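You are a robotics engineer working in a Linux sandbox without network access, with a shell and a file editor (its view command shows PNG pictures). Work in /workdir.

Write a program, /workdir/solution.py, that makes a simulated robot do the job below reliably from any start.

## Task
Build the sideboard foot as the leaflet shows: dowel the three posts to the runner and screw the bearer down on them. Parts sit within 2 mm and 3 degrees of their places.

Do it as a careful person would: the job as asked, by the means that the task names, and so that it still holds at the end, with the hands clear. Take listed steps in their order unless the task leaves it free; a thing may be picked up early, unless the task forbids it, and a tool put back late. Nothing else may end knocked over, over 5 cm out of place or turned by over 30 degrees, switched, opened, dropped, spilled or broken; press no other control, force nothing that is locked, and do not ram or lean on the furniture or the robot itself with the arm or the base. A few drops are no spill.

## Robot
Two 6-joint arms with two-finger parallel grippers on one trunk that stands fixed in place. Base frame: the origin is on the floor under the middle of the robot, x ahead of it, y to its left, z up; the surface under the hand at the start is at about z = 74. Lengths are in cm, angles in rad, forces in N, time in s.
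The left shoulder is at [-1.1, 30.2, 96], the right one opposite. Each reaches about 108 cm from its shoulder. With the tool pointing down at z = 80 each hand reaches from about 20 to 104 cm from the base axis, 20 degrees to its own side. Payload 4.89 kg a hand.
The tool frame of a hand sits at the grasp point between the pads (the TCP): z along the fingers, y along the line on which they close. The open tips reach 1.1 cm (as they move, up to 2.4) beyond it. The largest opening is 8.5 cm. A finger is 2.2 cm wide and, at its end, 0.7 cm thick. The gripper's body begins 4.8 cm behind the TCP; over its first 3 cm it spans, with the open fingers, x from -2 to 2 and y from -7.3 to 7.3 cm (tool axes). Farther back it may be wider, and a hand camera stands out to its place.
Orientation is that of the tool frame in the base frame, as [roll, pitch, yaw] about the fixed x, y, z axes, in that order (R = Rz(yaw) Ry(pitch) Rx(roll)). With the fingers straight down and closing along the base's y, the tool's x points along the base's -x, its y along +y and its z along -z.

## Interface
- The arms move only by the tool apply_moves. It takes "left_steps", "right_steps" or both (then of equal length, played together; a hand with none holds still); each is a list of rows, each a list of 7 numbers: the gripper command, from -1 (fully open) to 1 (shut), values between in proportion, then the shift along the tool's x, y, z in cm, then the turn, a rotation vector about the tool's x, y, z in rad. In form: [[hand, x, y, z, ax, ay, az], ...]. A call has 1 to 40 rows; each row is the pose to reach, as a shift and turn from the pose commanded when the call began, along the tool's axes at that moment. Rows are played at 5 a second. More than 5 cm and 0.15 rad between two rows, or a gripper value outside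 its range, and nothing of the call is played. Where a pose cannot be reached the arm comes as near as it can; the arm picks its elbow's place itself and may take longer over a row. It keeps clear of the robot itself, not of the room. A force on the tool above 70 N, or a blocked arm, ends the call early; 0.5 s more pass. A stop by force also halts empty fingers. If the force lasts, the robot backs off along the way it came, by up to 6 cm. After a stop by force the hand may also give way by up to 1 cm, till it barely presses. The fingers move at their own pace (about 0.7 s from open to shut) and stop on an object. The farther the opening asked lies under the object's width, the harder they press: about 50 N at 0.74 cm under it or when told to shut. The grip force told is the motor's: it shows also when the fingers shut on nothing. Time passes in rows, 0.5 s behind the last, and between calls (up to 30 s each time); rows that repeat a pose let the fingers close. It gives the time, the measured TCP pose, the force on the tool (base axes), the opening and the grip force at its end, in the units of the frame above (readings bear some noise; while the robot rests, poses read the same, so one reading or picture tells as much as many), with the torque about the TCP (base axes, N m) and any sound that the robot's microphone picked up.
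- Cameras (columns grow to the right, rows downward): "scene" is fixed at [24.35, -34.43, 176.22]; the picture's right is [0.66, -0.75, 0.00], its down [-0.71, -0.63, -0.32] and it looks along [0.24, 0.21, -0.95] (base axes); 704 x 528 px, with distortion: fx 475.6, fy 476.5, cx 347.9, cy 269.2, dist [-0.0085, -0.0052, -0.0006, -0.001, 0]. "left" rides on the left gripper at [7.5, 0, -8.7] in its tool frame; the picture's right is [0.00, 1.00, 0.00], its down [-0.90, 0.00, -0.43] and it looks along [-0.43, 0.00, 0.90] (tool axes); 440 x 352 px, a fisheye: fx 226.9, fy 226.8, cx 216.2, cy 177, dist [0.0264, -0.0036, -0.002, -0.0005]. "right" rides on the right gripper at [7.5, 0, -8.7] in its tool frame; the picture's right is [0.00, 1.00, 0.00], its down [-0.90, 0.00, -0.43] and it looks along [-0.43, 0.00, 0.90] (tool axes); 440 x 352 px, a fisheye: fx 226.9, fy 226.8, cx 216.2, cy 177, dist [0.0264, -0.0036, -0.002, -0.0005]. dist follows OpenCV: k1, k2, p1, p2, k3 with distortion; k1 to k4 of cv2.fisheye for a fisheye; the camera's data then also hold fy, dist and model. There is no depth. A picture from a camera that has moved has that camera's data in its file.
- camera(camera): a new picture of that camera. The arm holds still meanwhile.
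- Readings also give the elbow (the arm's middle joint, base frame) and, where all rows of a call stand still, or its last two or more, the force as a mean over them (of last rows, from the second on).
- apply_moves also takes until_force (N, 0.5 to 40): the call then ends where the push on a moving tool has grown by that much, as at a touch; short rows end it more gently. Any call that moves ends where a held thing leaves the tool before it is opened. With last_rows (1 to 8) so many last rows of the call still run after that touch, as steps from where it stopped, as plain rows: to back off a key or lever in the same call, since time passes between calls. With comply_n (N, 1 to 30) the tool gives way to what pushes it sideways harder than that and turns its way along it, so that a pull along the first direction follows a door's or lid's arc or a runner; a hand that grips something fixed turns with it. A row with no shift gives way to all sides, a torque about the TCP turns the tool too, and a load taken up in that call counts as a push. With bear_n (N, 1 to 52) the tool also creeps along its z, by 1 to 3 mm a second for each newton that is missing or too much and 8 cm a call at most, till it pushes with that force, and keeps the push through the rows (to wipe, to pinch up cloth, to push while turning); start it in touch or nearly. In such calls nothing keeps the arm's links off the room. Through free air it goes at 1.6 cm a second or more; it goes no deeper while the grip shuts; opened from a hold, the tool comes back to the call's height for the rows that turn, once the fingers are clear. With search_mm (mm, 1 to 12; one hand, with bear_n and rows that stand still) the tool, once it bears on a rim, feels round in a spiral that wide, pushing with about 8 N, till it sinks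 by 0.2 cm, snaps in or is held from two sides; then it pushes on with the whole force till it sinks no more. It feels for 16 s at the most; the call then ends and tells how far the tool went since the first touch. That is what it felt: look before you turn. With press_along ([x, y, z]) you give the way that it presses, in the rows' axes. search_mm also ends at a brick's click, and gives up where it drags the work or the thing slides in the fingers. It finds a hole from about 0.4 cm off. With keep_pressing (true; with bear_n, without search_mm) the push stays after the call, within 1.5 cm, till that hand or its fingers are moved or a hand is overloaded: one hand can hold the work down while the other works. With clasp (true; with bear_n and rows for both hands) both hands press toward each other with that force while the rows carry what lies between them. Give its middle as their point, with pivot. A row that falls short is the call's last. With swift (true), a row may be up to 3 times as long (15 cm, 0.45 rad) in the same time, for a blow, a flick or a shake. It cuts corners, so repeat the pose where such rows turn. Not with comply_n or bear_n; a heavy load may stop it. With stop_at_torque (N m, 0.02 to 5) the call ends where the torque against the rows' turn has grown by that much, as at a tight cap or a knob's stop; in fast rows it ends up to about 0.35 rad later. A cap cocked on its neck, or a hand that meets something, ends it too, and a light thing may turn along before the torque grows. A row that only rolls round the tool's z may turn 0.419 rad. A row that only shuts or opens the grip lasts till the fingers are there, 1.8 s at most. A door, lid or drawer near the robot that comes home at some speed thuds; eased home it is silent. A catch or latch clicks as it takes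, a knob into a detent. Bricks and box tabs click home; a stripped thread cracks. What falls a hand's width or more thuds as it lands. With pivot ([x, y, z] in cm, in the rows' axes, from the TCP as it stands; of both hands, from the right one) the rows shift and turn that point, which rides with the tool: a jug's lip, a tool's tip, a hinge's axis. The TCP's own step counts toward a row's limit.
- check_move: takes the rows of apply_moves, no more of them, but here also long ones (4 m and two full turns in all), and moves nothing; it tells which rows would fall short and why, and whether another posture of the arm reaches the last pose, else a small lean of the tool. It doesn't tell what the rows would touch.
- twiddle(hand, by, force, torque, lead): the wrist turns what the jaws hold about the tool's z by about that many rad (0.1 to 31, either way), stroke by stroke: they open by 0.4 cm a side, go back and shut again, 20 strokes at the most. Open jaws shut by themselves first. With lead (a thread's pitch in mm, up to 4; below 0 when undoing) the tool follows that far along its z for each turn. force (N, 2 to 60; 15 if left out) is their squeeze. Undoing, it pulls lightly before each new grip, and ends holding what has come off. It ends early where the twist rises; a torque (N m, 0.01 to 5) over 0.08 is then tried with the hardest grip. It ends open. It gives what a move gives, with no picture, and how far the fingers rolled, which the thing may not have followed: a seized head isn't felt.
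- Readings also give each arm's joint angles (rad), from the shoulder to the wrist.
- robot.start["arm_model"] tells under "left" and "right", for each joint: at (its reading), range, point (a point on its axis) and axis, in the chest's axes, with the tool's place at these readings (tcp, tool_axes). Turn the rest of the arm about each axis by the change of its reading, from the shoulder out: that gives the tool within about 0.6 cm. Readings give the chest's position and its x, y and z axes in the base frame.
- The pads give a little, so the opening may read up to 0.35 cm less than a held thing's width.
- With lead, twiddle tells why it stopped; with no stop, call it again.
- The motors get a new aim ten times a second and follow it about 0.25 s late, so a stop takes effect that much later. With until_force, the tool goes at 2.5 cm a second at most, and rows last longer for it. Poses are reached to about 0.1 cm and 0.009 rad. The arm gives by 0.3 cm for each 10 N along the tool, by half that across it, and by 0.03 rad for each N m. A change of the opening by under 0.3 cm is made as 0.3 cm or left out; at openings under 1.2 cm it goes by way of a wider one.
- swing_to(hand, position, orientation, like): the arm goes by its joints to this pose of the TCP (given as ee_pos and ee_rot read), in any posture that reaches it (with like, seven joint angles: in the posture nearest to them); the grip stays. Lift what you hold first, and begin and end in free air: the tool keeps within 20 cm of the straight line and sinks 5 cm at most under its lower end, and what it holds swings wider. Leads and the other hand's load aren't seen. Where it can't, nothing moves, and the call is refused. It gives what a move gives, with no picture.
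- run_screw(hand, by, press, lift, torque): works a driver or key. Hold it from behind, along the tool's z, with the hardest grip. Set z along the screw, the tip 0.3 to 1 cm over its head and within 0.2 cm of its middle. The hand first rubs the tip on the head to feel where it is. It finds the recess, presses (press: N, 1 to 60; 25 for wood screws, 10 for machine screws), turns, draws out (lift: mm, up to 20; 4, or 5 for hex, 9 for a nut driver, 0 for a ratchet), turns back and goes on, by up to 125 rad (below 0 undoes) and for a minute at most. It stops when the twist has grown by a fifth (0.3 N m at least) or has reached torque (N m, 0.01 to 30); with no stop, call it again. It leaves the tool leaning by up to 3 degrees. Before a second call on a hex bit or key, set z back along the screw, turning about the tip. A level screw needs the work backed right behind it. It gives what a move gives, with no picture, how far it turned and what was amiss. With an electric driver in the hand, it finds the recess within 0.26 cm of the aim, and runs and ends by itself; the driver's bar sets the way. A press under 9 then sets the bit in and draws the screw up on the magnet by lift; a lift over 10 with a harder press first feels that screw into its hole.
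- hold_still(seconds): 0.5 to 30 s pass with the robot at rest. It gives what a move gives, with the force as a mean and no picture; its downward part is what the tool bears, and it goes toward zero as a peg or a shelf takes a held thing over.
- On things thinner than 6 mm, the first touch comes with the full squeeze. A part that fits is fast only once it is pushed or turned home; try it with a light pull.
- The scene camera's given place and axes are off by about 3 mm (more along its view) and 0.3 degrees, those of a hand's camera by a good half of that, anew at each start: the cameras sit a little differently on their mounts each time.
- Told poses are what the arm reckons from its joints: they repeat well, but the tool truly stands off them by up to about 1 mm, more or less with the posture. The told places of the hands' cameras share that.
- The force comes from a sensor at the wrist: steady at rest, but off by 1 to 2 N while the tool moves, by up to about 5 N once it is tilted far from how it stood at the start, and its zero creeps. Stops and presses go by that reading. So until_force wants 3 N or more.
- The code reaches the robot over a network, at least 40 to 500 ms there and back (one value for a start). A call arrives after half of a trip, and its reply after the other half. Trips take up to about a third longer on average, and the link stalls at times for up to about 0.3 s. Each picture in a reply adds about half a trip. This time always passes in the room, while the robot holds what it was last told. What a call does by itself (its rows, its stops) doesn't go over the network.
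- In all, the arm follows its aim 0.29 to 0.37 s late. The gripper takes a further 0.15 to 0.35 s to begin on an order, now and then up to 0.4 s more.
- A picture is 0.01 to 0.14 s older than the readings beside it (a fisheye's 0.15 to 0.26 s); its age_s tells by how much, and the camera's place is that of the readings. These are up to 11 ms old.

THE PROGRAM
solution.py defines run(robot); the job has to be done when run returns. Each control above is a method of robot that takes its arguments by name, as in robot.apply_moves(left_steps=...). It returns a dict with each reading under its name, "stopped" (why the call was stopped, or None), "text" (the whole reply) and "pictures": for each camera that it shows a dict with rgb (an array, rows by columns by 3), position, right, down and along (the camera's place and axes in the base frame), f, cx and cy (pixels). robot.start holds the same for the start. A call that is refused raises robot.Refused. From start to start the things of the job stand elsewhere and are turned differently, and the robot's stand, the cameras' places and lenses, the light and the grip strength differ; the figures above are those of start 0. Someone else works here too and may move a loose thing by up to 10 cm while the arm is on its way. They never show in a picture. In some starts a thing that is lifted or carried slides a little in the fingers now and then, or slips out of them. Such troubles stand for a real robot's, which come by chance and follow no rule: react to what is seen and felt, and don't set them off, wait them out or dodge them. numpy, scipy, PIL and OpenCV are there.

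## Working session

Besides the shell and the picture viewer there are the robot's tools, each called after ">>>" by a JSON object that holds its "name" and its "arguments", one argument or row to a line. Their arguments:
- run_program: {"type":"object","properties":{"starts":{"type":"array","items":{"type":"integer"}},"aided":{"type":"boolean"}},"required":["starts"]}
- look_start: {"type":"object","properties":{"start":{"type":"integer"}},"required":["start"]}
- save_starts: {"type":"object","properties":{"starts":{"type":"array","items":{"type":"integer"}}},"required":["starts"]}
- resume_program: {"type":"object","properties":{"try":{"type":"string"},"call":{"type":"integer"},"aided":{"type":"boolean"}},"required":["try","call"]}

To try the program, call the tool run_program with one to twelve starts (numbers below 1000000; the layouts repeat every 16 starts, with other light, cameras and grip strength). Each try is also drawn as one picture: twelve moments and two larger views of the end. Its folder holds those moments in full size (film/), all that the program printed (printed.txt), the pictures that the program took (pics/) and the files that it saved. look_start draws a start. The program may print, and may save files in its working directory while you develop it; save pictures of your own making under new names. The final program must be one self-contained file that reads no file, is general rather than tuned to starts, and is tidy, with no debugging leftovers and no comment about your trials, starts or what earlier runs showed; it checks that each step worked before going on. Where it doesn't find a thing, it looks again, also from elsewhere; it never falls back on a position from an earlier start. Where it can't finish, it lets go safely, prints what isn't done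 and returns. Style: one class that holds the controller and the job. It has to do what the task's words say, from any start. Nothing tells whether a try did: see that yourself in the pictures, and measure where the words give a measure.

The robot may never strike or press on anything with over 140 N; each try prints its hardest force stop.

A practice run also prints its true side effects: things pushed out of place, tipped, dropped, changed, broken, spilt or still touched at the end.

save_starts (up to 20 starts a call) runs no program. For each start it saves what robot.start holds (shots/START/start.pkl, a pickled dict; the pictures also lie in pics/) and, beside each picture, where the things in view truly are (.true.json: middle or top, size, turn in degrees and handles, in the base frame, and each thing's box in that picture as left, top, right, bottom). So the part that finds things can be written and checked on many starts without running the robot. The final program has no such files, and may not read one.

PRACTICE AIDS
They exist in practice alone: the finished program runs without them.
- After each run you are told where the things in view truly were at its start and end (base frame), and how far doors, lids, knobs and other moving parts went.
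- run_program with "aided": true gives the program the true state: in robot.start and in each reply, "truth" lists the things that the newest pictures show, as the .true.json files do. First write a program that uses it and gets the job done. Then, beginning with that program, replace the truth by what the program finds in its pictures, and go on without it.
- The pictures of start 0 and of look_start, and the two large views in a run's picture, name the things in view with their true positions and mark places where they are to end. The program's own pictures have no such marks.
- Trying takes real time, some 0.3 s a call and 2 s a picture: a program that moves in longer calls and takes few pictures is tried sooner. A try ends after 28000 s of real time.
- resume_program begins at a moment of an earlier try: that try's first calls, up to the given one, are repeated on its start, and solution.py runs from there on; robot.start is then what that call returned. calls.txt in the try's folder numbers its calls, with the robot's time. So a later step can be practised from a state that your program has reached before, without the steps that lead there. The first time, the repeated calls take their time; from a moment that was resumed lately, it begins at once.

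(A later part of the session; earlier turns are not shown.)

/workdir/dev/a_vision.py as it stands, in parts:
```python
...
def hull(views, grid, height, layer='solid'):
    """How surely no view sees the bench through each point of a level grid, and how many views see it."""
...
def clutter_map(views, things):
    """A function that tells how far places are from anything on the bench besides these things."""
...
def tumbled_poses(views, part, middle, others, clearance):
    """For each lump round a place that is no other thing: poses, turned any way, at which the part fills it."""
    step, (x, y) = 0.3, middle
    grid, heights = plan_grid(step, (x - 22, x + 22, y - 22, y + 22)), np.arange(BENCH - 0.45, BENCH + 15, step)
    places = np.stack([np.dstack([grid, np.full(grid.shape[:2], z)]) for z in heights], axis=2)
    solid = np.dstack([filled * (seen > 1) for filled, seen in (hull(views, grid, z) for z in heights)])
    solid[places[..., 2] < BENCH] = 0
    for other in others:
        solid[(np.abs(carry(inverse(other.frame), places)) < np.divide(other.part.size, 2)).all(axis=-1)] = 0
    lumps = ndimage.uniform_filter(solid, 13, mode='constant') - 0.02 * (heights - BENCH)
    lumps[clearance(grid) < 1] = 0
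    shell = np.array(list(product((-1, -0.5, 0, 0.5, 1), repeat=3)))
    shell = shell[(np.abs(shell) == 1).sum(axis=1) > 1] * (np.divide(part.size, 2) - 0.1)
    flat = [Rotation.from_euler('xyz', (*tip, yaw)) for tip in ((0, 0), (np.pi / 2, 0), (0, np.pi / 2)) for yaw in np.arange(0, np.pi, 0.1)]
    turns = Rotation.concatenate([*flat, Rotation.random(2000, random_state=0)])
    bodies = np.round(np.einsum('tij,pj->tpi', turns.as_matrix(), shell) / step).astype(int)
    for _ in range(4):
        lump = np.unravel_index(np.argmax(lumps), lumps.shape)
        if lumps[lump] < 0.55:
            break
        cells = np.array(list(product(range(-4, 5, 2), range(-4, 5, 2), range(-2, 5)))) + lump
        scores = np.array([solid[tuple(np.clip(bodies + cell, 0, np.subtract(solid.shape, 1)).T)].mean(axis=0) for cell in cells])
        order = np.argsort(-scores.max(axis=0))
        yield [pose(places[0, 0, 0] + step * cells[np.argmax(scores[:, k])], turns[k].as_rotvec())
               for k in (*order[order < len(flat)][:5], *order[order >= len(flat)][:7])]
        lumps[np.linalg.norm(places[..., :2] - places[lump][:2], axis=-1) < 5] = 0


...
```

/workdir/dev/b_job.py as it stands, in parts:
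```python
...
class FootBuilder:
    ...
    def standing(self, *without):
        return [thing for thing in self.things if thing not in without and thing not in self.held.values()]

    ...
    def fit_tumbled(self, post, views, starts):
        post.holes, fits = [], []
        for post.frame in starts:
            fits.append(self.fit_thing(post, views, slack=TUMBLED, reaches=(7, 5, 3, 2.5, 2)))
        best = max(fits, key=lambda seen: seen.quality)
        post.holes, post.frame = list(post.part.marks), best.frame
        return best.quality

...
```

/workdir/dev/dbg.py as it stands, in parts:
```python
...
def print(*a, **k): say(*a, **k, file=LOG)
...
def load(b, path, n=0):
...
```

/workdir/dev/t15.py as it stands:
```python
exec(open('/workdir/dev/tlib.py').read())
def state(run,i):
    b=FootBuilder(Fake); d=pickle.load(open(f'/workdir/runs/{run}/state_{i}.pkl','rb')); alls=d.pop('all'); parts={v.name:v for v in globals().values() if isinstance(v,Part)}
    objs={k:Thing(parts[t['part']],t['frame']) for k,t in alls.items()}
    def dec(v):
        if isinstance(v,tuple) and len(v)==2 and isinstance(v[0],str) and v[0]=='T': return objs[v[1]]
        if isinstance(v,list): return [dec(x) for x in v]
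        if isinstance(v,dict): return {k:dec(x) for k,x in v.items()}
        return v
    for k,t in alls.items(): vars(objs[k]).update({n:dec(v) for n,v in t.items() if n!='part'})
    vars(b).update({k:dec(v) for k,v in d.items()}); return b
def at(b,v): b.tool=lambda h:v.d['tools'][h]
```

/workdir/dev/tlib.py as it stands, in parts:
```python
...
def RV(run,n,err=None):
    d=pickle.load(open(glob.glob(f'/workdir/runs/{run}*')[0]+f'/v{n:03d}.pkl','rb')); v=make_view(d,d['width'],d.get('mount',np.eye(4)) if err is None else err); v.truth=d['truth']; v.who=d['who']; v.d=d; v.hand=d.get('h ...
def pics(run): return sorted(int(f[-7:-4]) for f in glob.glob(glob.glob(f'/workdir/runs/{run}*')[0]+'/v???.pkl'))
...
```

```bash
cd /workdir; cat dev/dbg.py; cat dev/e13.py; cat dev/t24.py; cat dev/sum.sh; cat dev/tlib.py; ls runs
```

```text
import pickle, json, time, inspect, traceback
np.set_printoptions(precision=2, suppress=True, linewidth=200)
LOG = open('log.txt', 'a', buffering=1); say = print
def print(*a, **k): say(*a, **k, file=LOG)
SKIP = ('play', 'move', 'run', 'call', '<listcomp>', '<module>', 'look', 'main', '_run_code', '_run_module_code', 'run_path', '_run_module_as_main', '<genexpr>', '<lambda>', 'build', 'step', 'view_from', 'wrapped', 'lift')
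def who(n=9): return '<'.join(fr.function for fr in inspect.stack(0)[2:n] if fr.function not in SKIP)
class Spy:
    def __init__(s, robot): s.r = robot; s.n = 0; s.start = robot.start; s.Refused = robot.Refused; s.known = {}; s.last = robot.start; s.seen = []; s.b = None
    def __getattr__(s, name):
        f = getattr(s.r, name)
        def call(**kw):
            try: res = f(**kw)
            except s.Refused as e: print('REFUSED', name, e); raise
            s.n += 1; w = who()
            if name == 'camera':
                h = kw['camera']; s.last = res if 'left_ee_pos' in res else s.last
                d = dict(res['pictures'][h]); d['who'] = w; d['truth'] = res.get('truth'); d['width'] = s.last[h + '_width'] if h != 'scene' else 0
                d['hand'] = h; d['mount'] = s.b.mount.get(h); s.b.reading = s.last; d['tools'] = {k: s.b.tool(k) for k in HANDS}; d['held'] = {k: v and (v.part.name, v.in_hand) for k, v in s.b.held.items()}
                pickle.dump(d, open(f'v{s.n:03d}.pkl', 'wb')); s.seen = res.get('truth') or []
                extra = ''
                load = s.b.held.get(h)
                if load and s.seen:
                    T = s.b.tool(h); key = {'driver': 'electric cross screwdriver'}.get(load.part.name, load.part.name)
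                    c = [t for t in s.seen if t['name'].endswith(key)]
                    if c:
                        t = min(c, key=lambda t: np.linalg.norm(np.array(t['centre']) - T[:3, 3]))
                        extra = f"INHAND {load.part.name} {carry(inverse(T), t['centre'])} tilt {t.get('tilt')} model {load.in_hand[:3, 3]}"
                        sh = [q for q in s.seen if q['name'].endswith('shaft')]
                        if load.part is DRIVER and sh:
                            p, q = carry(inverse(T), t['centre']), carry(inverse(T), sh[0]['centre'])
                            extra = f"TIP true {q + (q - p) * 0.466} model {(load.in_hand @ BIT)[:3, 3]}"
                print(f'#{s.n} pic {h[0]} {w}', extra)
                for t in s.seen:
                    if t['name'] in ('foot runner', 'foot bearer', 'screw stand', 'tool block', 'narrow post'):
                        o = s.known.get(t['name']); s.known[t['name']] = t
                        if o and np.linalg.norm(np.subtract(o['centre'], t['centre'])[:2]) > 0.8 and abs(o['centre'][2] - t['centre'][2]) < 0.3 and t['centre'][2] < 78 and not load:
                            print('MOVED', t['name'], o['centre'], o.get('yaw'), '->', t['centre'], t.get('yaw'))
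            elif 'left_ee_pos' in res:
                s.last = res
                hs = [h for h in HANDS if h + '_steps' in kw or kw.get('hand') == h] or HANDS
                for h in hs:
                    print(f"#{s.n} t{res['t']:.0f} {h[0]} {w[:44]}", np.array(res[h + '_ee_pos']), *(['rot', np.array(res[h + '_ee_rot']) * 57.3] if name == 'run_screw' else []), 'F', np.array(res[h + '_ft_force']), 'w', res[h + '_width'], 'g', round(res[h + '_grip_force']), re.sub(r'stopped in row \d+ \(\w+ hand\): the force on the tool changed by as much.*', 'TOUCH', res['stopped'] or '')[:200])
                for l in res['text'].split('\n'):
                    if not l.startswith(('t:', 'left_', 'right_', 'chest', 'stopped', 'stops so far', 'truth', 'left joints allow', 'right joints allow', 'turned: 0.0')) and l.strip(): print('      |', l[:400])
            return res
        return call
    def show(s, *names):
        for t in s.seen:
            if any(n in t['name'] for n in names): print('      T', t['name'], t['centre'], t.get('yaw'), t.get('tilt'), t.get('foot_top_z'))
import re
SPY = None
_fit, _cal, _grey = fit, calibrate, slot_yellowness
def fit(views, thing, *a, **k):
    s = _fit(views, thing, *a, **k); w = who(7); part, start = thing.part, thing.frame
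    if not any(x in w for x in ('search', 'fit_block', 'sort_posts', 'fit_tumbled')):
        c = [t for t in SPY.seen if part.name in t['name'] and 'shaft' not in t['name']]
        t = c and min(c, key=lambda t: np.linalg.norm(np.array(t['centre']) - s.frame[:3, 3]))
        d = inverse(start) @ s.frame
        print(f'   fit {part.name} q{s.quality:.2f} n{s.sought.astype(int)} m{len(s.marks)} d', d[:3, 3], np.degrees(turn_of(d)).round(1), 'err', t and (s.frame[:3, 3] - t['centre']), w[:30])
    return s
def calibrate(views, start):
    r = _cal(views, start); print('   cal', len(r[2]), round(r[2].std(), 3)); return r
def slot_yellowness(*a):
    g = _grey(*a); print('   grey', a[2], round(g, 2)); return g
_foot = shows_foot
def shows_foot(views, post):
    e = _foot(views, post); print('   foot', round(e, 2)); return e
_tumbled = FootBuilder.fit_tumbled
def fit_tumbled(self, post, views, starts):
    q = _tumbled(self, post, views, starts)
    c = [t for t in SPY.seen if post.part.name in t['name']]
    t = c and min(c, key=lambda t: np.linalg.norm(np.array(t['centre']) - post.frame[:3, 3]))
    print(f'   tumbled {post.part.name} q{q:.2f} at', post.frame[:3, 3], 'up', post.frame[2, :3], 'z', post.frame[:3, 2], 'err', t and post.frame[:3, 3] - t['centre'], t and (t.get('size'), t.get('tilt')))
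    return q
FootBuilder.fit_tumbled = fit_tumbled
_spot = FootBuilder.clear_spot
def clear_spot(self, post):
    t0 = time.time(); s = _spot(self, post); print('   spot', s[:3, 3], round(yaw_of(s), 2), round(time.time() - t0, 1), 's'); return s
FootBuilder.clear_spot = clear_spot
def save(b, tag):
    def enc(v):
        if isinstance(v, Thing): return ('T', id(v))
        if isinstance(v, list): return [enc(x) for x in v]
        if isinstance(v, dict): return {k: enc(x) for k, x in v.items()}
        return v
    alls = {id(t): t for t in b.things + [h for h in b.held.values() if h]}
    d = {k: enc(v) for k, v in vars(b).items() if k not in ('robot', 'steps')}
    d['all'] = {i: {k: (v.name if k == 'part' else enc(v)) for k, v in vars(t).items()} for i, t in alls.items()}
    pickle.dump(d, open(f'state_{tag}.pkl', 'wb')); print('STATE', tag, 'call', b.robot.n)
def load(b, path, n=0):
    d = pickle.load(open(path, 'rb')); alls = d.pop('all'); parts = {v.name: v for k, v in globals().items() if isinstance(v, Part)}
    objs = {i: Thing(DOWEL, None) for i in alls}
    def dec(v):
        if isinstance(v, tuple) and len(v) == 2 and isinstance(v[0], str) and v[0] == 'T': return objs[v[1]]
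        if isinstance(v, list): return [dec(x) for x in v]
        if isinstance(v, dict): return {k: dec(x) for k, x in v.items()}
        return v
    for i, t in alls.items(): vars(objs[i]).update({k: parts[v] if k == 'part' else dec(v) for k, v in t.items()})
    vars(b).update({k: dec(v) for k, v in d.items()}); b.reading = {**b.reading, **b.robot.start}; b.robot.start = {**pickle.load(open('/workdir/shots/0/start.pkl', 'rb')), **b.robot.start}; b.robot.last = b.reading; b.robot.n = n
def begin(robot, path=None, n=0, first=0):
    global SPY
    SPY = Spy(robot); b = SPY.b = FootBuilder(SPY)
    if path: load(b, path, n)
    steps = b.steps()
    def wrap_step(i, name, f):
        def step():
            save(b, i); print('STEP', i, name); return f()
        return name, step
    b.steps = lambda: [wrap_step(i, *s) for i, s in enumerate(steps)][first:]
    return b
def finish(b):
    try: b.build()
    except Exception: print('CRASH', traceback.format_exc())
    for h in HANDS: b.robot.camera(camera=h)
    b.robot.camera(camera='scene')
def run(robot): finish(begin(robot))
def run(robot):
    b = begin(robot)
    try:
        b.find_parts(); save(b, 1)
        rng = np.random.default_rng(int(abs(robot.start['left_ee_pos'][0]) * 1000))
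        for k, post in enumerate(b.posts):
            hand = b.take_post(post)
            near = rng.random() < 0.5
            p = b.runner.spot(rng.uniform(-16, 0), rng.uniform(-5, 5), 0)[:2, 3] if near else post.frame[:2, 3] + rng.uniform(-3, 3, 2) + (3, -3)
            goal = pointing_down((*p, rng.uniform(84, 89)), rng.uniform(-1.5, 1.5)) @ pose(turn=(rng.uniform(-.3, .3), rng.uniform(-1.0, 1.0), 0))
            b.travel(hand, raised(goal, 3)); b.move(hand, goal, rest=1)
            b.let_go(hand, OPEN); post.frame = b.tool(hand) @ post.in_hand
            b.lift(hand, 5); save(b, f'd{k}'); print('DROP', k, post.part.name, near)
            try: b.stand_up(post); print('UP', k)
            except Slipped as e: print('SLIPPED'); b.let_go(e.args[0], OPEN); b.stand_up(post); print('UP', k)
    except Exception: print('CRASH', traceback.format_exc())
exec(open('/workdir/dev/t15.py').read())
ims=[]
for run in sorted(glob.glob('/workdir/runs/030*')):
    name=os.path.basename(run); b=state(name,'d0'); b.held={'left':None,'right':None}
    P=pics(name); W={n:pickle.load(open(f'{run}/v{n:03d}.pkl','rb'))['who'] for n in P}
    b1=state(name,'1')
    sv=[RV(name,n) for n in P if W[n].startswith('survey')]
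    for v in sv: v.frame=v.told@b.mount[v.hand]
    cl=clutter_map(sv,b1.things)
    g=plan_grid(0.5,(0,100,-70,70)); ims.append(np.clip(cl(g)*25,0,255).astype(np.uint8)[::-1,::-1])
    post=b.posts[0]; L=[n for n in P if W[n].startswith('look_around')]
    for k in range(0,len(L),4):
        vs=[RV(name,n) for n in L[k:k+4]]
        mid=np.array(vs[0].d['tools']['left'][:2,3])+(-4,11)
        tr=[t for v in vs for t in v.truth if post.part.name in t['name'] and t['centre'][2]!=77.0]
        t0=time.time(); res=[]
        for starts in tumbled_poses(vs,post.part,mid,b.standing(post),cl):
            q=b.fit_tumbled(post,vs,starts); res.append((round(q,2),post.frame[:3,3].round(1).tolist()))
        print(name,L[k],'true',tr and tr[0]['centre'],res,round(time.time()-t0,1))
sheet(ims,4)
#!/bin/bash
for d in /workdir/runs/$1*; do echo "== $(basename $d)"; grep -E "Stopped|CRASH|MOVED|built|slipped|REFUSED|Error" $d/log.txt | sed 's/Not done: \([^;]*\);.*/[\1]/' | cut -c1-170; done
import sys,pickle,json,glob,time,os
exec(open('/workdir/dev/a_vision.py').read()); exec(open('/workdir/dev/b_job.py').read())
np.set_printoptions(precision=3,suppress=True,linewidth=170)
def V(f,w=8.5,err=np.eye(4)): return make_view(pickle.load(open(f,'rb')),w,err)
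def draw(view,items,sc=2):
    im=np.clip(view.rgb,0,255).astype(np.uint8)[...,::-1].copy(); im[view.usable==0]=im[view.usable==0]//2+np.array([60,0,60],np.uint8)
    im=cv2.resize(im,None,fx=sc,fy=sc,interpolation=cv2.INTER_CUBIC)
    for part,frame in items:
        p,_,_=box_edges(part.size,carry(inverse(frame),view.frame[:3,3]))
        for q in (project(view,carry(frame,p))+.5)*sc-.5: cv2.circle(im,tuple(np.round(q).astype(int)),1,(0,255,0),-1)
    return im
def sheet(ims,cols,out='/workdir/pics/a.png'):
    ims=list(ims)
    while len(ims)%cols: ims.append(ims[0]*0)
    cv2.imwrite(out,np.vstack([np.hstack(ims[i:i+cols]) for i in range(0,len(ims),cols)]))
def RV(run,n,err=None):
    d=pickle.load(open(glob.glob(f'/workdir/runs/{run}*')[0]+f'/v{n:03d}.pkl','rb')); v=make_view(d,d['width'],d.get('mount',np.eye(4)) if err is None else err); v.truth=d['truth']; v.who=d['who']; v.d=d; v.hand=d.get('hand'); return v
def pics(run): return sorted(int(f[-7:-4]) for f in glob.glob(glob.glob(f'/workdir/runs/{run}*')[0]+'/v???.pkl'))
def true_frame(v,name):
    t=[t for t in v.truth if t['name']==name]
    return upright(*t[0]['centre'],np.radians(t[0]['yaw'])) if t else None
class Fake:
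    start={f'{h}_{k}':v for h in HANDS for k,v in (('ee_pos',[0,0,0]),('ee_rot',[0,0,0]))}
002_start6
003_start5
004_start100
004_start101
004_start102
004_start103
004_start96
004_start97
004_start98
004_start99
005_start104
005_start105
005_start106
005_start108
005_start109
005_start111
006_start5
007_start5
008_start5
009_start5
010_start5
011_start5
012_start5
013_start5
014_start5
015_start5
016_start5
017_start5
018_start5
019_start5
020_start112
020_start113
020_start114
020_start115
021_start112
021_start113
022_start112
022_start114
022_start115
022_start116
022_start118
022_start120
023_start113
023_start114
023_start120
024_start120
024_start121
024_start122
024_start123
024_start124
024_start125
025_start125
025_start126
025_start127
026_start125
026_start126
027_start126
028_start126
029_start125
029_start126
030_start128
030_start129
030_start130
030_start131
031_start128
031_start129
031_start131
031_start137
```

```bash
cd /workdir; cat dev/t15.py | head -30; grep -hE "DROP|UP|SLIPPED|CRASH|tumbled|spot" runs/031_start1*/log.txt | cut -c1-200 | head -90; ls runs/031_start128 | grep state
```

```text
exec(open('/workdir/dev/tlib.py').read())
def state(run,i):
    b=FootBuilder(Fake); d=pickle.load(open(f'/workdir/runs/{run}/state_{i}.pkl','rb')); alls=d.pop('all'); parts={v.name:v for v in globals().values() if isinstance(v,Part)}
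    objs={k:Thing(parts[t['part']],t['frame']) for k,t in alls.items()}
    def dec(v):
        if isinstance(v,tuple) and len(v)==2 and isinstance(v[0],str) and v[0]=='T': return objs[v[1]]
        if isinstance(v,list): return [dec(x) for x in v]
        if isinstance(v,dict): return {k:dec(x) for k,x in v.items()}
        return v
    for k,t in alls.items(): vars(objs[k]).update({n:dec(v) for n,v in t.items() if n!='part'})
    vars(b).update({k:dec(v) for k,v in d.items()}); return b
def at(b,v): b.tool=lambda h:v.d['tools'][h]
DROP 0 wide post True
   tumbled wide post q0.44 at [ 42.38 -27.01  77.57] up [0.05 0.04 1.  ] z [ 0.05 -0.05  1.  ] err [-11.92 -20.61  -0.83] ([6.0, 5.6, 3.6], 180)
   tumbled wide post q0.37 at [ 39.58 -12.36  77.83] up [ 0.92  0.4  -0.05] z [ 0.15 -0.99 -0.05] err [-14.72  -5.96  -0.57] ([6.0, 5.6, 3.6], 180)
   tumbled wide post q0.49 at [ 40.88 -20.24  77.71] up [0.92 0.4  0.02] z [ 0.17 -0.98  0.02] err [-13.42 -13.84  -0.69] ([6.0, 5.6, 3.6], 180)
   tumbled wide post q0.40 at [38.84 -7.01 78.84] up [-0.13 -0.13  0.98] z [-0.15  0.1   0.98] err [-15.46  -0.61   0.44] ([6.0, 5.6, 3.6], 180)
   tumbled wide post q0.43 at [ 40.06 -12.43  77.48] up [ 0.04 -0.1  -0.99] z [-0.11  0.03 -0.99] err [-14.24  -6.03  -0.92] ([6.0, 5.6, 3.6], 180)
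   tumbled wide post q0.44 at [38.75 -3.98 78.27] up [-0.09 -0.07  0.99] z [ 0.09 -0.08  0.99] err [-15.55   2.42  -0.13] ([6.0, 5.6, 3.6], 180)
   tumbled wide post q0.85 at [54.33 -6.41 78.33] up [-0.04  1.    0.  ] z [ 0.94 -0.33  0.  ] err [ 0.03 -0.01 -0.07] ([6.0, 5.6, 3.6], 180)
   tumbled wide post q0.89 at [54.28 -6.37 78.37] up [0. 1. 0.] z [ 0.94 -0.33  0.  ] err [-0.02  0.03 -0.03] ([6.0, 5.6, 3.6], 180)
   spot [68. 26. 74.] 0.0 7.3 s
   tumbled wide post q0.99 at [68.07 26.06 75.79] up [0.   1.   0.02] z [1.   0.   0.02] err [-0.03  0.06 -0.01] ([6.0, 5.6, 3.6], 180)
   tumbled wide post q0.99 at [67.98 26.04 77.01] up [ 0.   -0.02  1.  ] z [-0.02 -0.    1.  ] err [-0.02  0.04  0.01] ([6.0, 5.6, 3.6], 90)
UP 0
DROP 1 narrow post False
   tumbled narrow post q0.90 at [60.44 -3.71 75.89] up [-0.04  1.   -0.02] z [ 0.67  0.74 -0.02] err [0.04 0.09 0.09] ([6.0, 4.0, 3.6], 180)
   tumbled narrow post q0.87 at [60.42 -3.76 75.76] up [-0.01  1.    0.01] z [0.66 0.75 0.01] err [ 0.02  0.04 -0.04] ([6.0, 4.0, 3.6], 180)
   spot [68.  6. 74.] 1.0 7.2 s
   tumbled narrow post q0.90 at [67.99  6.08 75.77] up [-0.01  1.    0.01] z [0.54 0.84 0.01] err [-0.01  0.08 -0.03] ([6.0, 4.0, 3.6], 180)
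   tumbled narrow post q0.97 at [67.89  5.95 76.98] up [-0. -0.  1.] z [-0.01 -0.    1.  ] err [-0.01  0.05 -0.02] ([6.0, 4.0, 3.6], 90)
   tumbled narrow post q0.96 at [67.93  6.   75.78] up [ 0.01 -1.    0.01] z [0.53 0.85 0.01] err [ 0.03  0.1  -0.02] ([6.0, 4.0, 3.6], 0)
   tumbled narrow post q0.97 at [67.93  5.98 76.94] up [0. 0. 1.] z [-0.01 -0.    1.  ] err [ 0.03  0.08 -0.06] ([6.0, 4.0, 3.6], 90)
UP 1
DROP 2 wide post False
   tumbled wide post q0.87 at [56.21 21.81 75.94] up [ 0.04  1.   -0.01] z [ 0.5  -0.87 -0.01] err [-0.09  0.11  0.14] ([6.0, 5.6, 3.6], 0)
   tumbled wide post q0.95 at [56.28 21.75 75.75] up [0.01 1.   0.01] z [ 0.49 -0.87  0.01] err [-0.02  0.05 -0.05] ([6.0, 5.6, 3.6], 0)
   spot [48. 22. 74.] 0.0 6.5 s
   tumbled wide post q0.97 at [48.01 22.1  75.76] up [0.   1.   0.02] z [1.   0.   0.02] err [ 0.01  0.1  -0.04] ([6.0, 5.6, 3.6], 0)
   tumbled wide post q0.99 at [47.95 22.04 76.96] up [ 0.   -0.01  1.  ] z [-0.01 -0.    1.  ] err [-0.05  0.04 -0.04] ([6.0, 5.6, 3.6], 90)
   tumbled wide post q0.97 at [47.95 22.04 75.77] up [-0.   -1.    0.02] z [ 1.   -0.01  0.02] err [ 0.05  0.04 -0.03] ([6.0, 5.6, 3.6], 180)
   tumbled wide post q1.00 at [47.88 22.1  76.99] up [-0.    0.01  1.  ] z [-0.01 -0.    1.  ] err [-0.02  0.1  -0.01] ([6.0, 5.6, 3.6], 90)
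UP 2
DROP 0 narrow post False
   tumbled narrow post q0.87 at [47.85 13.29 75.9 ] up [1.   0.03 0.01] z [ 1.   -0.05  0.01] err [ 0.05 -0.11 -0.1 ] ([6.0, 4.0, 3.6], 90)
   tumbled narrow post q0.98 at [47.85 13.34 75.95] up [1.   0.   0.01] z [ 1.   -0.04  0.01] err [ 0.05 -0.06 -0.05] ([6.0, 4.0, 3.6], 90)
   spot [64.  0. 74.] 1.5 9.8 s
   tumbled narrow post q0.99 at [64.   -0.03 75.93] up [ 1.    0.01 -0.  ] z [ 0.07  1.   -0.  ] err [ 0.1  -0.03 -0.07] ([6.0, 4.0, 3.6], 90)
   tumbled narrow post q0.93 at [64.1  -0.1  76.96] up [0.   0.01 1.  ] z [-0.01  0.    1.  ] err [ 0.   -0.1  -0.04] ([6.0, 4.0, 3.6], 90)
UP 0
DROP 1 wide post True
   tumbled wide post q0.89 at [60.93  9.33 75.81] up [ 0.03  1.   -0.02] z [ 0.45 -0.89 -0.02] err [0.03 0.03 0.01] ([6.0, 5.6, 3.6], 180)
   tumbled wide post q0.98 at [60.93  9.29 75.78] up [0.01 1.   0.01] z [ 0.45 -0.89  0.01] err [ 0.03 -0.01 -0.02] ([6.0, 5.6, 3.6], 180)
   spot [66. 22. 74.] 0.5 9.2 s
   tumbled wide post q0.95 at [66.19 21.93 75.73] up [-0.01  1.    0.01] z [0.88 0.48 0.01] err [ 0.09 -0.07 -0.07] ([6.0, 5.6, 3.6], 180)
   tumbled wide post q0.95 at [65.94 21.94 76.93] up [-0.01 -0.    1.  ] z [-0.01  0.    1.  ] err [ 0.04 -0.06 -0.07] ([6.0, 5.6, 3.6], 90)
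UP 1
DROP 2 wide post True
   tumbled wide post q0.28 at [46.35  1.03 78.5 ] up [-0.1  -0.08  0.99] z [-0.12 -0.05  0.99] err [0.45 0.33 1.2 ] ([6.0, 5.6, 3.6], 46)
   tumbled wide post q0.28 at [41.26  2.19 79.89] up [-0.97  0.07  0.25] z [0.06 0.97 0.25] err [-4.64  1.49  2.59] ([6.0, 5.6, 3.6], 46)
   tumbled wide post q0.39 at [ 39.58 -15.23  77.92] up [-0.99 -0.11  0.04] z [0.05 1.   0.04] err [ -6.32 -15.93   0.62] ([6.0, 5.6, 3.6], 46)
   tumbled wide post q0.37 at [39.91 -8.55 78.4 ] up [ 0.   -0.12  0.99] z [-0.12  0.    0.99] err [-5.99 -9.25  1.1 ] ([6.0, 5.6, 3.6], 46)
   tumbled wide post q0.83 at [45.91  0.58 77.14] up [ 0.03 -0.7   0.71] z [0.67 0.21 0.71] err [ 0.01 -0.12 -0.16] ([6.0, 5.6, 3.6], 46)
   tumbled wide post q0.97 at [45.94  0.65 77.27] up [ 0.   -0.71  0.7 ] z [0.68 0.2  0.7 ] err [ 0.04 -0.05 -0.03] ([6.0, 5.6, 3.6], 46)
   spot [44. 22. 74.] 0.0 7.7 s
   tumbled wide post q0.99 at [44.05 21.87 75.76] up [-0.   -1.    0.01] z [1.   0.   0.01] err [ 0.05 -0.03 -0.04] ([6.0, 5.6, 3.6], 0)
   tumbled wide post q0.99 at [44.08 21.95 76.93] up [0.   0.01 1.  ] z [-0.01  0.    1.  ] err [ 0.08 -0.05 -0.07] ([6.0, 5.6, 3.6], 90)
   tumbled wide post q0.98 at [44.01 21.98 75.75] up [0.   1.   0.01] z [1.   0.   0.01] err [ 0.11 -0.02 -0.05] ([6.0, 5.6, 3.6], 180)
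   tumbled wide post q1.00 at [43.96 22.02 76.96] up [-0.   -0.01  1.  ] z [-0.01  0.    1.  ] err [ 0.06 -0.08 -0.04] ([6.0, 5.6, 3.6], 90)
UP 2
DROP 0 wide post False
   tumbled wide post q0.96 at [34.48 27.25 76.66] up [-1. -0. -0.] z [-0.67  0.74 -0.  ] err [-0.12 -0.05 -0.14] ([6.0, 5.6, 3.6], 90)
   tumbled wide post q0.85 at [34.52 27.23 76.69] up [-1. -0. -0.] z [-0.67  0.75 -0.  ] err [-0.08 -0.07 -0.11] ([6.0, 5.6, 3.6], 90)
   spot [28. 16. 74.] 1.0 7.0 s
   tumbled wide post q0.88 at [28.02 15.88 76.72] up [-1.   -0.    0.01] z [0.53 0.85 0.01] err [-0.08 -0.02 -0.08] ([6.0, 5.6, 3.6], 90)
   tumbled wide post q0.94 at [27.95 15.89 76.9 ] up [ 0. -0.  1.] z [-0.  0.  1.] err [-0.05 -0.01 -0.1 ] ([6.0, 5.6, 3.6], 90)
UP 0
DROP 1 narrow post False
   tumbled narrow post q0.99 at [57.83 28.13 75.73] up [-0.01 -1.    0.02] z [0.84 0.54 0.02] err [-0.07 -0.07 -0.07] ([6.0, 4.0, 3.6], 0)
   tumbled narrow post q1.00 at [57.85 28.11 75.71] up [ 0.01 -1.   -0.  ] z [ 0.84  0.54 -0.  ] err [-0.05 -0.09 -0.09] ([6.0, 4.0, 3.6], 0)
   spot [40. 22. 74.] -1.0 6.6 s
SLIPPED
   tumbled narrow post q0.53 at [44.03 11.49 78.49] up [0.02 0.99 0.1 ] z [-0.03 -0.99  0.1 ] err [ 5.53 -8.01  2.49] ([6.0, 4.0, 3.6], 90)
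   tumbled narrow post q0.39 at [44.25 11.73 78.52] up [-0.13  0.03  0.99] z [-0.06 -0.12  0.99] err [ 5.75 -7.77  2.52] ([6.0, 4.0, 3.6], 90)
   tumbled narrow post q0.47 at [44.55  8.63 78.57] up [-0.97  0.22  0.04] z [0.04 1.   0.04] err [  6.05 -10.87   2.57] ([6.0, 4.0, 3.6], 90)
   tumbled narrow post q0.42 at [52.18 28.92 82.84] up [ 0.02 -0.08  1.  ] z [-0.08 -0.01  1.  ] err [13.68  9.42  6.84] ([6.0, 4.0, 3.6], 90)
   tumbled narrow post q0.38 at [69.34 61.67 88.43] up [0.95 0.28 0.12] z [-0.99 -0.04  0.12] err [30.84 42.17 12.43] ([6.0, 4.0, 3.6], 90)
   tumbled narrow post q0.47 at [76.27 63.08 83.59] up [0.83 0.27 0.49] z [-0.86 -0.14  0.49] err [37.77 43.58  7.59] ([6.0, 4.0, 3.6], 90)
   tumbled narrow post q0.28 at [85.4  29.89 86.36] up [1.   0.06 0.07] z [-0.53  0.85  0.07] err [46.9  10.39 10.36] ([6.0, 4.0, 3.6], 90)
   tumbled narrow post q0.54 at [51.73 42.33 83.3 ] up [-0.08  0.05  1.  ] z [-0.07  0.05  1.  ] err [13.23 22.83  7.3 ] ([6.0, 4.0, 3.6], 90)
   tumbled narrow post q0.37 at [51.06 42.44 84.22] up [-0.98  0.19  0.04] z [-1.   -0.    0.04] err [12.56 22.94  8.22] ([6.0, 4.0, 3.6], 90)
   tumbled narrow post q0.54 at [55.39 42.68 84.15] up [-0.9  -0.42 -0.05] z [ 1.    0.02 -0.05] err [16.89 23.18  8.15] ([6.0, 4.0, 3.6], 90)
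   tumbled narrow post q0.36 at [55.44 42.75 83.36] up [-0.23  0.   -0.97] z [-0.03 -0.23 -0.97] err [16.94 23.25  7.36] ([6.0, 4.0, 3.6], 90)
   tumbled narrow post q0.42 at [51.94 27.73 81.13] up [ 0.08  0.62 -0.78] z [ 0.08  0.62 -0.78] err [13.44  8.23  5.13] ([6.0, 4.0, 3.6], 90)
   tumbled narrow post q0.89 at [38.42 19.42 75.89] up [-1.    0.02 -0.03] z [-0.45  0.89 -0.03] err [-0.08 -0.08 -0.11] ([6.0, 4.0, 3.6], 90)
   tumbled narrow post q0.97 at [38.43 19.5  75.88] up [-1.   -0.01 -0.01] z [-0.45  0.89 -0.01] err [-0.07 -0.   -0.12] ([6.0, 4.0, 3.6], 90)
   spot [40. 22. 74.] -1.0 6.0 s
   tumbled narrow post q0.34 at [38.31 19.53 76.42] up [ 0.2   0.98 -0.07] z [-0.94 -0.32 -0.07] err [-7.89 -4.87  0.42] ([6.0, 4.0, 3.6], 90)
   tumbled narrow post q0.84 at [46.18 24.33 76.01] up [-1.   -0.03 -0.01] z [-0.54  0.84 -0.01] err [-0.02 -0.07  0.01] ([6.0, 4.0, 3.6], 90)
   tumbled narrow post q0.90 at [46.18 24.32 75.88] up [-1.   -0.   -0.01] z [-0.53  0.85 -0.01] err [-0.02 -0.08 -0.12] ([6.0, 4.0, 3.6], 90)
   tumbled narrow post q0.93 at [40.01 21.97 75.89] up [1.   0.   0.01] z [ 0.54 -0.84  0.01] err [-0.09 -0.03 -0.11] ([6.0, 4.0, 3.6], 90)
CRASH Traceback (most recent call last):
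state_1.pkl
state_d0.pkl
state_d1.pkl
state_d2.pkl
```

```bash
cd /workdir; cat > dev/t26.py <<'EOF'
exec(open('/workdir/dev/t15.py').read())
import re
from multiprocessing import Pool
cases=[]
for run in sorted(glob.glob('/workdir/runs/03[01]*')):
    name=os.path.basename(run); log=open(run+'/log.txt').read()
    marks=[(int(n),t) for t,n in re.findall(r'STATE (d\d) call (\d+)',log)]
    P=pics(name); W={n:pickle.load(open(f'{run}/v{n:03d}.pkl','rb'))['who'] for n in P}
    L=[n for n in P if W[n].startswith('look_around') and 'find_fallen' in W[n]]
    for k in range(0,len(L)-3,4):
        tag=[t for n,t in marks if n<L[k]][-1]
        cases.append((name,tag,L[k:k+4],[n for n in P if W[n].startswith('survey')]))
def do(c):
    name,tag,L,S=c
    b=state(name,tag); b.held={'left':None,'right':None}; b1=state(name,'1')
    sv=[RV(name,n) for n in S]
    for v in sv: v.frame=v.told@b.mount[v.hand]
    cl=clutter_map(sv,b1.things)
    post=b.posts[int(tag[1])]; vs=[RV(name,n) for n in L]
    mid=np.array(vs[3].d['tools']['left'][:2,3])+(4,0)
    others=[p.frame[:2,3] for p in b.posts if p is not post]
    tr=[t['centre'] for v in vs for t in v.truth if post.part.name in t['name'] and min(np.linalg.norm(t['centre'][:2]-o) for o in others)>1.5]
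    t0=time.time(); res=[]
    for starts in tumbled_poses(vs,post.part,mid,b.standing(post),cl):
        q=b.fit_tumbled(post,vs,starts); e=np.linalg.norm(post.frame[:3,3]-tr[0]) if tr else -1
        res.append(f"{'*' if 0<e<.6 else ''}q{q:.2f} e{e:.1f}")
    return f"{name} {tag} {L[0]} true {tr and tr[0]} mid {mid.round()} {res} {time.time()-t0:.0f}s"
with Pool(os.cpu_count()) as p:
    for r in p.imap(do,cases): print(r)
EOF
nproc; OMP_NUM_THREADS=1 python3 dev/t26.py
```

```text
2
030_start128 d0 58 true [47.9, -14.5, 76.8] mid [52. -6.] ['*q0.88 e0.0', 'q0.45 e10.3', 'q0.40 e8.3', 'q0.40 e11.8'] 7s
030_start129 d0 59 true [50.1, 15.6, 75.8] mid [43. 17.] ['*q0.97 e0.1', 'q0.35 e13.2', 'q0.32 e21.2', 'q0.34 e15.8'] 6s
030_start129 d0 126 true [56.1, 8.1, 75.8] mid [56.  8.] ['*q0.85 e0.2', 'q0.46 e19.4', 'q0.36 e8.4', 'q0.37 e10.4'] 7s
030_start129 d0 177 true [56.1, 8.1, 75.8] mid [56.  8.] ['*q0.86 e0.1', 'q0.46 e19.3', 'q0.34 e8.1', 'q0.30 e10.5'] 6s
030_start130 d0 59 true [51.0, 13.1, 75.8] mid [45. 11.] ['*q0.97 e0.1', 'q0.50 e15.6', 'q0.46 e17.5', 'q0.40 e17.2'] 7s
030_start130 d0 67 true [51.0, 13.1, 75.8] mid [45. 27.] ['*q0.93 e0.1', 'q0.45 e14.7', 'q0.41 e8.4', 'q0.47 e18.1'] 8s
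030_start130 d0 75 true [51.0, 13.1, 75.8] mid [59. 11.] ['*q0.89 e0.1', 'q0.42 e9.7', 'q0.44 e17.4', 'q0.30 e24.5'] 8s
030_start130 d0 91 true [51.0, 13.1, 75.8] mid [51. 13.] ['*q0.94 e0.1', 'q0.47 e14.9', 'q0.36 e23.0', 'q0.41 e17.6'] 7s
030_start131 d0 59 true [41.7, 28.8, 75.8] mid [38. 21.] ['*q0.94 e0.1', 'q0.45 e28.6', 'q0.41 e25.1', 'q0.42 e18.1'] 7s
030_start131 d0 67 true [41.7, 28.8, 75.8] mid [38. 37.] ['*q0.92 e0.1', 'q0.45 e13.0', 'q0.50 e20.6', 'q0.45 e22.2'] 8s
030_start131 d0 75 true [41.7, 28.8, 75.8] mid [51. 21.] ['*q0.93 e0.1', 'q0.41 e22.0', 'q0.41 e27.4', 'q0.47 e18.0'] 7s
030_start131 d0 83 true [41.7, 28.8, 75.8] mid [38.  5.] ['q0.38 e36.9', 'q0.38 e30.5', 'q0.36 e42.9', 'q0.35 e21.6'] 6s
030_start131 d0 91 true [41.7, 28.8, 75.8] mid [38. 21.] ['*q0.98 e0.1', 'q0.46 e29.1', 'q0.60 e23.8', 'q0.62 e18.2'] 7s
030_start131 d0 122 true [60.4, 4.7, 75.8] mid [62.  4.] ['q0.56 e0.8', 'q0.36 e27.8', 'q0.42 e20.5', 'q0.37 e17.9'] 8s
030_start131 d0 130 true [60.4, 4.7, 75.8] mid [62. 20.] ['*q0.92 e0.3', 'q0.52 e38.4', 'q0.38 e26.0', 'q0.57 e16.7'] 7s
030_start131 d0 179 true [60.6, 4.8, 75.8] mid [61.  5.] ['q0.54 e1.9', 'q0.36 e25.9', 'q0.45 e20.6', 'q0.49 e21.8'] 8s
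030_start131 d0 187 true [60.6, 4.8, 75.8] mid [61. 21.] ['*q0.93 e0.2', 'q0.55 e16.9', 'q0.58 e38.5', 'q0.37 e25.9'] 7s
031_start128 d0 58 true [54.3, -6.4, 78.4] mid [52. -6.] ['q0.43 e23.2', 'q0.40 e15.8', 'q0.49 e19.3', 'q0.36 e15.4'] 6s
031_start128 d0 66 true [54.3, -6.4, 78.4] mid [52.  8.] ['q0.43 e15.5', 'q0.44 e15.7', '*q0.85 e0.1', 'q0.23 e2.8'] 7s
031_start128 d1 121 true [60.4, -3.8, 75.8] mid [62.  9.] ['*q0.90 e0.1', 'q0.47 e7.5', 'q0.35 e10.2', 'q0.46 e10.6'] 6s
031_start128 d2 211 true [56.3, 21.7, 75.8] mid [44. 10.] ['*q0.87 e0.2', 'q0.37 e33.1', 'q0.36 e27.3', 'q0.29 e22.2'] 7s
031_start129 d0 58 true [47.8, 13.4, 76.0] mid [43. 17.] ['*q0.87 e0.2', 'q0.40 e9.1', 'q0.35 e12.0', 'q0.30 e18.5'] 6s
031_start129 d1 121 true [60.9, 9.3, 75.8] mid [53.  1.] ['*q0.89 e0.0', 'q0.36 e24.0', 'q0.39 e29.8', 'q0.36 e20.2'] 7s
031_start129 d2 179 true [45.9, 0.7, 77.3] mid [50.  4.] ['q0.54 e1.0', 'q0.24 e5.9', 'q0.42 e17.3', 'q0.35 e10.6'] 7s
031_start129 d2 187 true [45.9, 0.7, 77.3] mid [50. 18.] ['*q0.71 e0.0', 'q0.37 e5.1', 'q0.33 e6.0', 'q0.45 e8.9'] 8s
031_start131 d0 58 true [34.6, 27.3, 76.8] mid [38. 21.] ['*q0.96 e0.2', 'q0.48 e25.0', 'q0.37 e26.4', 'q0.46 e18.4'] 7s
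031_start131 d1 116 true [57.9, 28.2, 75.8] mid [56. 18.] ['*q0.99 e0.1', 'q0.43 e22.9', 'q0.41 e28.2', 'q0.41 e34.8'] 7s
031_start131 d1 138 true [38.5, 19.5, 76.0] mid [58. 28.] ['q0.51 e10.1', 'q0.48 e12.7', 'q0.42 e18.0'] 5s
031_start131 d1 152 true [38.5, 19.5, 76.0] mid [58. 42.] ['q0.41 e54.6', 'q0.46 e58.2'] 4s
031_start131 d1 160 true [38.5, 19.5, 76.0] mid [66. 22.] ['q0.55 e27.5', 'q0.55 e29.8', 'q0.26 e49.8', 'q0.49 e17.5'] 8s
031_start131 d1 181 true [38.5, 19.5, 76.0] mid [50. 34.] ['*q0.88 e0.2', 'q0.49 e9.3', 'q0.47 e27.0', 'q0.37 e27.0'] 7s
031_start131 d1 209 true [46.2, 24.4, 76.0] mid [38. 19.] ['*q0.84 e0.1', 'q0.52 e27.5', 'q0.32 e15.7', 'q0.34 e20.9'] 7s
031_start137 d0 58 true [36.3, 9.5, 77.0] mid [40.  8.] ['*q0.98 e0.0', 'q0.38 e6.0', 'q0.36 e20.9', 'q0.38 e13.3'] 7s
031_start137 d1 99 true [33.6, -1.2, 77.6] mid [40.  2.] ['*q0.81 e0.1', 'q0.57 e1.3', 'q0.37 e8.7', 'q0.38 e11.0'] 7s
031_start137 d1 147 true [32.1, -4.0, 78.8] mid [38. -4.] ['*q0.93 e0.1', 'q0.49 e8.9', 'q0.41 e11.9', 'q0.38 e6.9'] 7s
031_start137 d1 176 true [32.0, -4.0, 78.8] mid [38. -4.] ['q0.43 e1.4', 'q0.52 e5.2', 'q0.42 e13.7', 'q0.47 e6.7'] 7s
031_start137 d1 206 true [32.0, -4.0, 78.8] mid [38. -4.] ['*q0.91 e0.1', 'q0.50 e5.1', 'q0.50 e8.9', 'q0.38 e14.0'] 7s
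031_start137 d1 235 true [32.0, -4.0, 78.8] mid [38. -4.] ['*q0.93 e0.1', 'q0.41 e6.8', 'q0.52 e8.9', 'q0.35 e10.8'] 7s
031_start137 d1 264 true [32.0, -4.0, 78.8] mid [38. -4.] ['q0.48 e1.8', 'q0.50 e5.2', 'q0.40 e13.6', 'q0.46 e5.1'] 7s
031_start137 d1 293 true [31.9, -4.0, 78.8] mid [38. -4.] ['*q0.94 e0.0', 'q0.43 e5.1', 'q0.51 e8.9', 'q0.41 e11.5'] 7s
```

```bash
cd /workdir; python3 - <<'EOF'
p='dev/a_vision.py'; s=open(p).read()
s=s.replace("""    solid = np.dstack([filled * (seen > 1) for filled, seen in (hull(views, grid, z) for z in heights)])
""","""    solid = sum(np.dstack([0.5 * filled * (seen > 1) for filled, seen in (hull(views, grid, z, layer) for z in heights)])
                for layer in ('solid', 'pale'))
""").replace("if lumps[lump] < 0.55:","if lumps[lump] < 0.45:")
open(p,'w').write(s)
EOF
OMP_NUM_THREADS=1 python3 dev/t26.py | cut -c1-150
```

```text
030_start128 d0 58 true [47.9, -14.5, 76.8] mid [52. -6.] ['*q0.88 e0.0', 'q0.34 e8.7', 'q0.41 e11.9', 'q0.38 e8.0'] 7s
030_start129 d0 59 true [50.1, 15.6, 75.8] mid [43. 17.] ['*q0.97 e0.1', 'q0.39 e11.4', 'q0.36 e12.2'] 6s
030_start129 d0 126 true [56.1, 8.1, 75.8] mid [56.  8.] ['*q0.85 e0.2', 'q0.47 e19.5', 'q0.54 e21.0', 'q0.39 e26.6'] 8s
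030_start129 d0 177 true [56.1, 8.1, 75.8] mid [56.  8.] ['*q0.86 e0.1', 'q0.46 e19.3', 'q0.55 e20.4', 'q0.56 e20.5'] 8s
030_start130 d0 59 true [51.0, 13.1, 75.8] mid [45. 11.] ['*q0.97 e0.1', 'q0.35 e18.4', 'q0.42 e17.4', 'q0.47 e10.0'] 9s
030_start130 d0 67 true [51.0, 13.1, 75.8] mid [45. 27.] ['*q0.98 e0.1', 'q0.47 e18.8', 'q0.88 e7.1', 'q0.36 e15.1'] 8s
030_start130 d0 75 true [51.0, 13.1, 75.8] mid [59. 11.] ['*q0.89 e0.1', 'q0.52 e5.8', 'q0.48 e18.6', 'q0.52 e24.2'] 9s
030_start130 d0 91 true [51.0, 13.1, 75.8] mid [51. 13.] ['*q0.94 e0.1', 'q0.47 e19.1', 'q0.44 e17.4', 'q0.40 e26.2'] 8s
030_start131 d0 59 true [41.7, 28.8, 75.8] mid [38. 21.] ['*q0.94 e0.1', 'q0.43 e22.2', 'q0.42 e23.2', 'q0.39 e12.5'] 8s
030_start131 d0 67 true [41.7, 28.8, 75.8] mid [38. 37.] ['*q0.92 e0.1', 'q0.38 e10.1', 'q0.49 e20.4', 'q0.47 e21.2'] 8s
030_start131 d0 75 true [41.7, 28.8, 75.8] mid [51. 21.] ['q0.53 e1.5', 'q0.35 e25.8', 'q0.39 e33.5', 'q0.50 e25.0'] 8s
030_start131 d0 83 true [41.7, 28.8, 75.8] mid [38.  5.] ['q0.41 e29.5', 'q0.43 e24.2', 'q0.44 e2.2', 'q0.36 e32.3'] 8s
030_start131 d0 91 true [41.7, 28.8, 75.8] mid [38. 21.] ['*q0.98 e0.1', 'q0.45 e22.7', 'q0.43 e19.6', 'q0.39 e10.8'] 8s
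030_start131 d0 122 true [60.4, 4.7, 75.8] mid [62.  4.] ['q0.53 e1.8', 'q0.38 e24.0', 'q0.37 e28.2', 'q0.44 e19.7'] 8s
030_start131 d0 130 true [60.4, 4.7, 75.8] mid [62. 20.] ['*q0.66 e0.5', 'q0.38 e26.0'] 4s
030_start131 d0 179 true [60.6, 4.8, 75.8] mid [61.  5.] ['*q0.91 e0.1', 'q0.43 e24.5', 'q0.49 e20.1', 'q0.40 e18.1'] 8s
030_start131 d0 187 true [60.6, 4.8, 75.8] mid [61. 21.] ['*q0.93 e0.2', 'q0.37 e25.9'] 4s
031_start128 d0 58 true [54.3, -6.4, 78.4] mid [52. -6.] ['q0.32 e15.0', '*q0.92 e0.1', 'q0.42 e16.4', 'q0.40 e15.8'] 6s
031_start128 d0 66 true [54.3, -6.4, 78.4] mid [52.  8.] ['*q0.85 e0.1', 'q0.46 e16.0', 'q0.44 e14.9', 'q0.55 e26.6'] 7s
031_start128 d1 121 true [60.4, -3.8, 75.8] mid [62.  9.] ['*q0.90 e0.1', 'q0.57 e24.1', 'q0.58 e27.3', 'q0.56 e24.8'] 7s
031_start128 d2 211 true [56.3, 21.7, 75.8] mid [44. 10.] ['*q0.87 e0.2', 'q0.46 e31.1', 'q0.40 e34.0', 'q0.24 e29.3'] 7s
031_start129 d0 58 true [47.8, 13.4, 76.0] mid [43. 17.] ['*q0.87 e0.2', 'q0.29 e12.9', 'q0.36 e15.9', 'q0.28 e15.1'] 7s
031_start129 d1 121 true [60.9, 9.3, 75.8] mid [53.  1.] ['*q0.89 e0.0', 'q0.40 e15.2', 'q0.46 e27.5', 'q0.48 e33.6'] 8s
031_start129 d2 179 true [45.9, 0.7, 77.3] mid [50.  4.] ['*q0.91 e0.1', 'q0.35 e27.5', 'q0.37 e30.6', 'q0.40 e26.9'] 8s
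031_start129 d2 187 true [45.9, 0.7, 77.3] mid [50. 18.] ['*q0.83 e0.2', 'q0.33 e28.5', 'q0.40 e28.1', '*q0.71 e0.2'] 8s
031_start131 d0 58 true [34.6, 27.3, 76.8] mid [38. 21.] ['*q0.96 e0.2', 'q0.48 e26.8', 'q0.41 e18.0', 'q0.45 e28.2'] 7s
031_start131 d1 116 true [57.9, 28.2, 75.8] mid [56. 18.] ['*q0.99 e0.1', 'q0.35 e9.3'] 4s
031_start131 d1 138 true [38.5, 19.5, 76.0] mid [58. 28.] ['q0.42 e18.0'] 2s
031_start131 d1 152 true [38.5, 19.5, 76.0] mid [58. 42.] ['q0.42 e56.3', 'q0.47 e18.2'] 4s
031_start131 d1 160 true [38.5, 19.5, 76.0] mid [66. 22.] ['q0.49 e17.5'] 2s
031_start131 d1 181 true [38.5, 19.5, 76.0] mid [50. 34.] ['*q0.88 e0.2', 'q0.42 e27.3', 'q0.38 e26.3', 'q0.43 e28.9'] 7s
031_start131 d1 209 true [46.2, 24.4, 76.0] mid [38. 19.] ['*q0.84 e0.1', 'q0.38 e9.5', 'q0.46 e17.5', 'q0.47 e16.7'] 7s
031_start137 d0 58 true [36.3, 9.5, 77.0] mid [40.  8.] ['*q0.98 e0.0', 'q0.38 e26.5', 'q0.30 e26.9', 'q0.41 e30.4'] 8s
031_start137 d1 99 true [33.6, -1.2, 77.6] mid [40.  2.] ['*q0.81 e0.1', 'q0.37 e34.5', 'q0.35 e28.5', 'q0.39 e39.4'] 8s
031_start137 d1 147 true [32.1, -4.0, 78.8] mid [38. -4.] ['*q0.94 e0.1', 'q0.50 e34.6', 'q0.29 e28.7', 'q0.42 e29.8'] 7s
031_start137 d1 176 true [32.0, -4.0, 78.8] mid [38. -4.] ['*q0.90 e0.1', 'q0.34 e32.8', 'q0.47 e29.5', 'q0.43 e28.5'] 7s
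031_start137 d1 206 true [32.0, -4.0, 78.8] mid [38. -4.] ['*q0.91 e0.1', 'q0.49 e33.0', 'q0.45 e29.6', 'q0.44 e28.1'] 7s
031_start137 d1 235 true [32.0, -4.0, 78.8] mid [38. -4.] ['*q0.93 e0.1', 'q0.41 e32.4', 'q0.61 e29.3', 'q0.35 e29.3'] 7s
031_start137 d1 264 true [32.0, -4.0, 78.8] mid [38. -4.] ['*q0.93 e0.1', 'q0.44 e32.4', 'q0.62 e29.4', 'q0.39 e29.3'] 7s
031_start137 d1 293 true [31.9, -4.0, 78.8] mid [38. -4.] ['*q0.94 e0.0', 'q0.42 e32.3', 'q0.63 e29.5', 'q0.44 e28.1'] 7s
```

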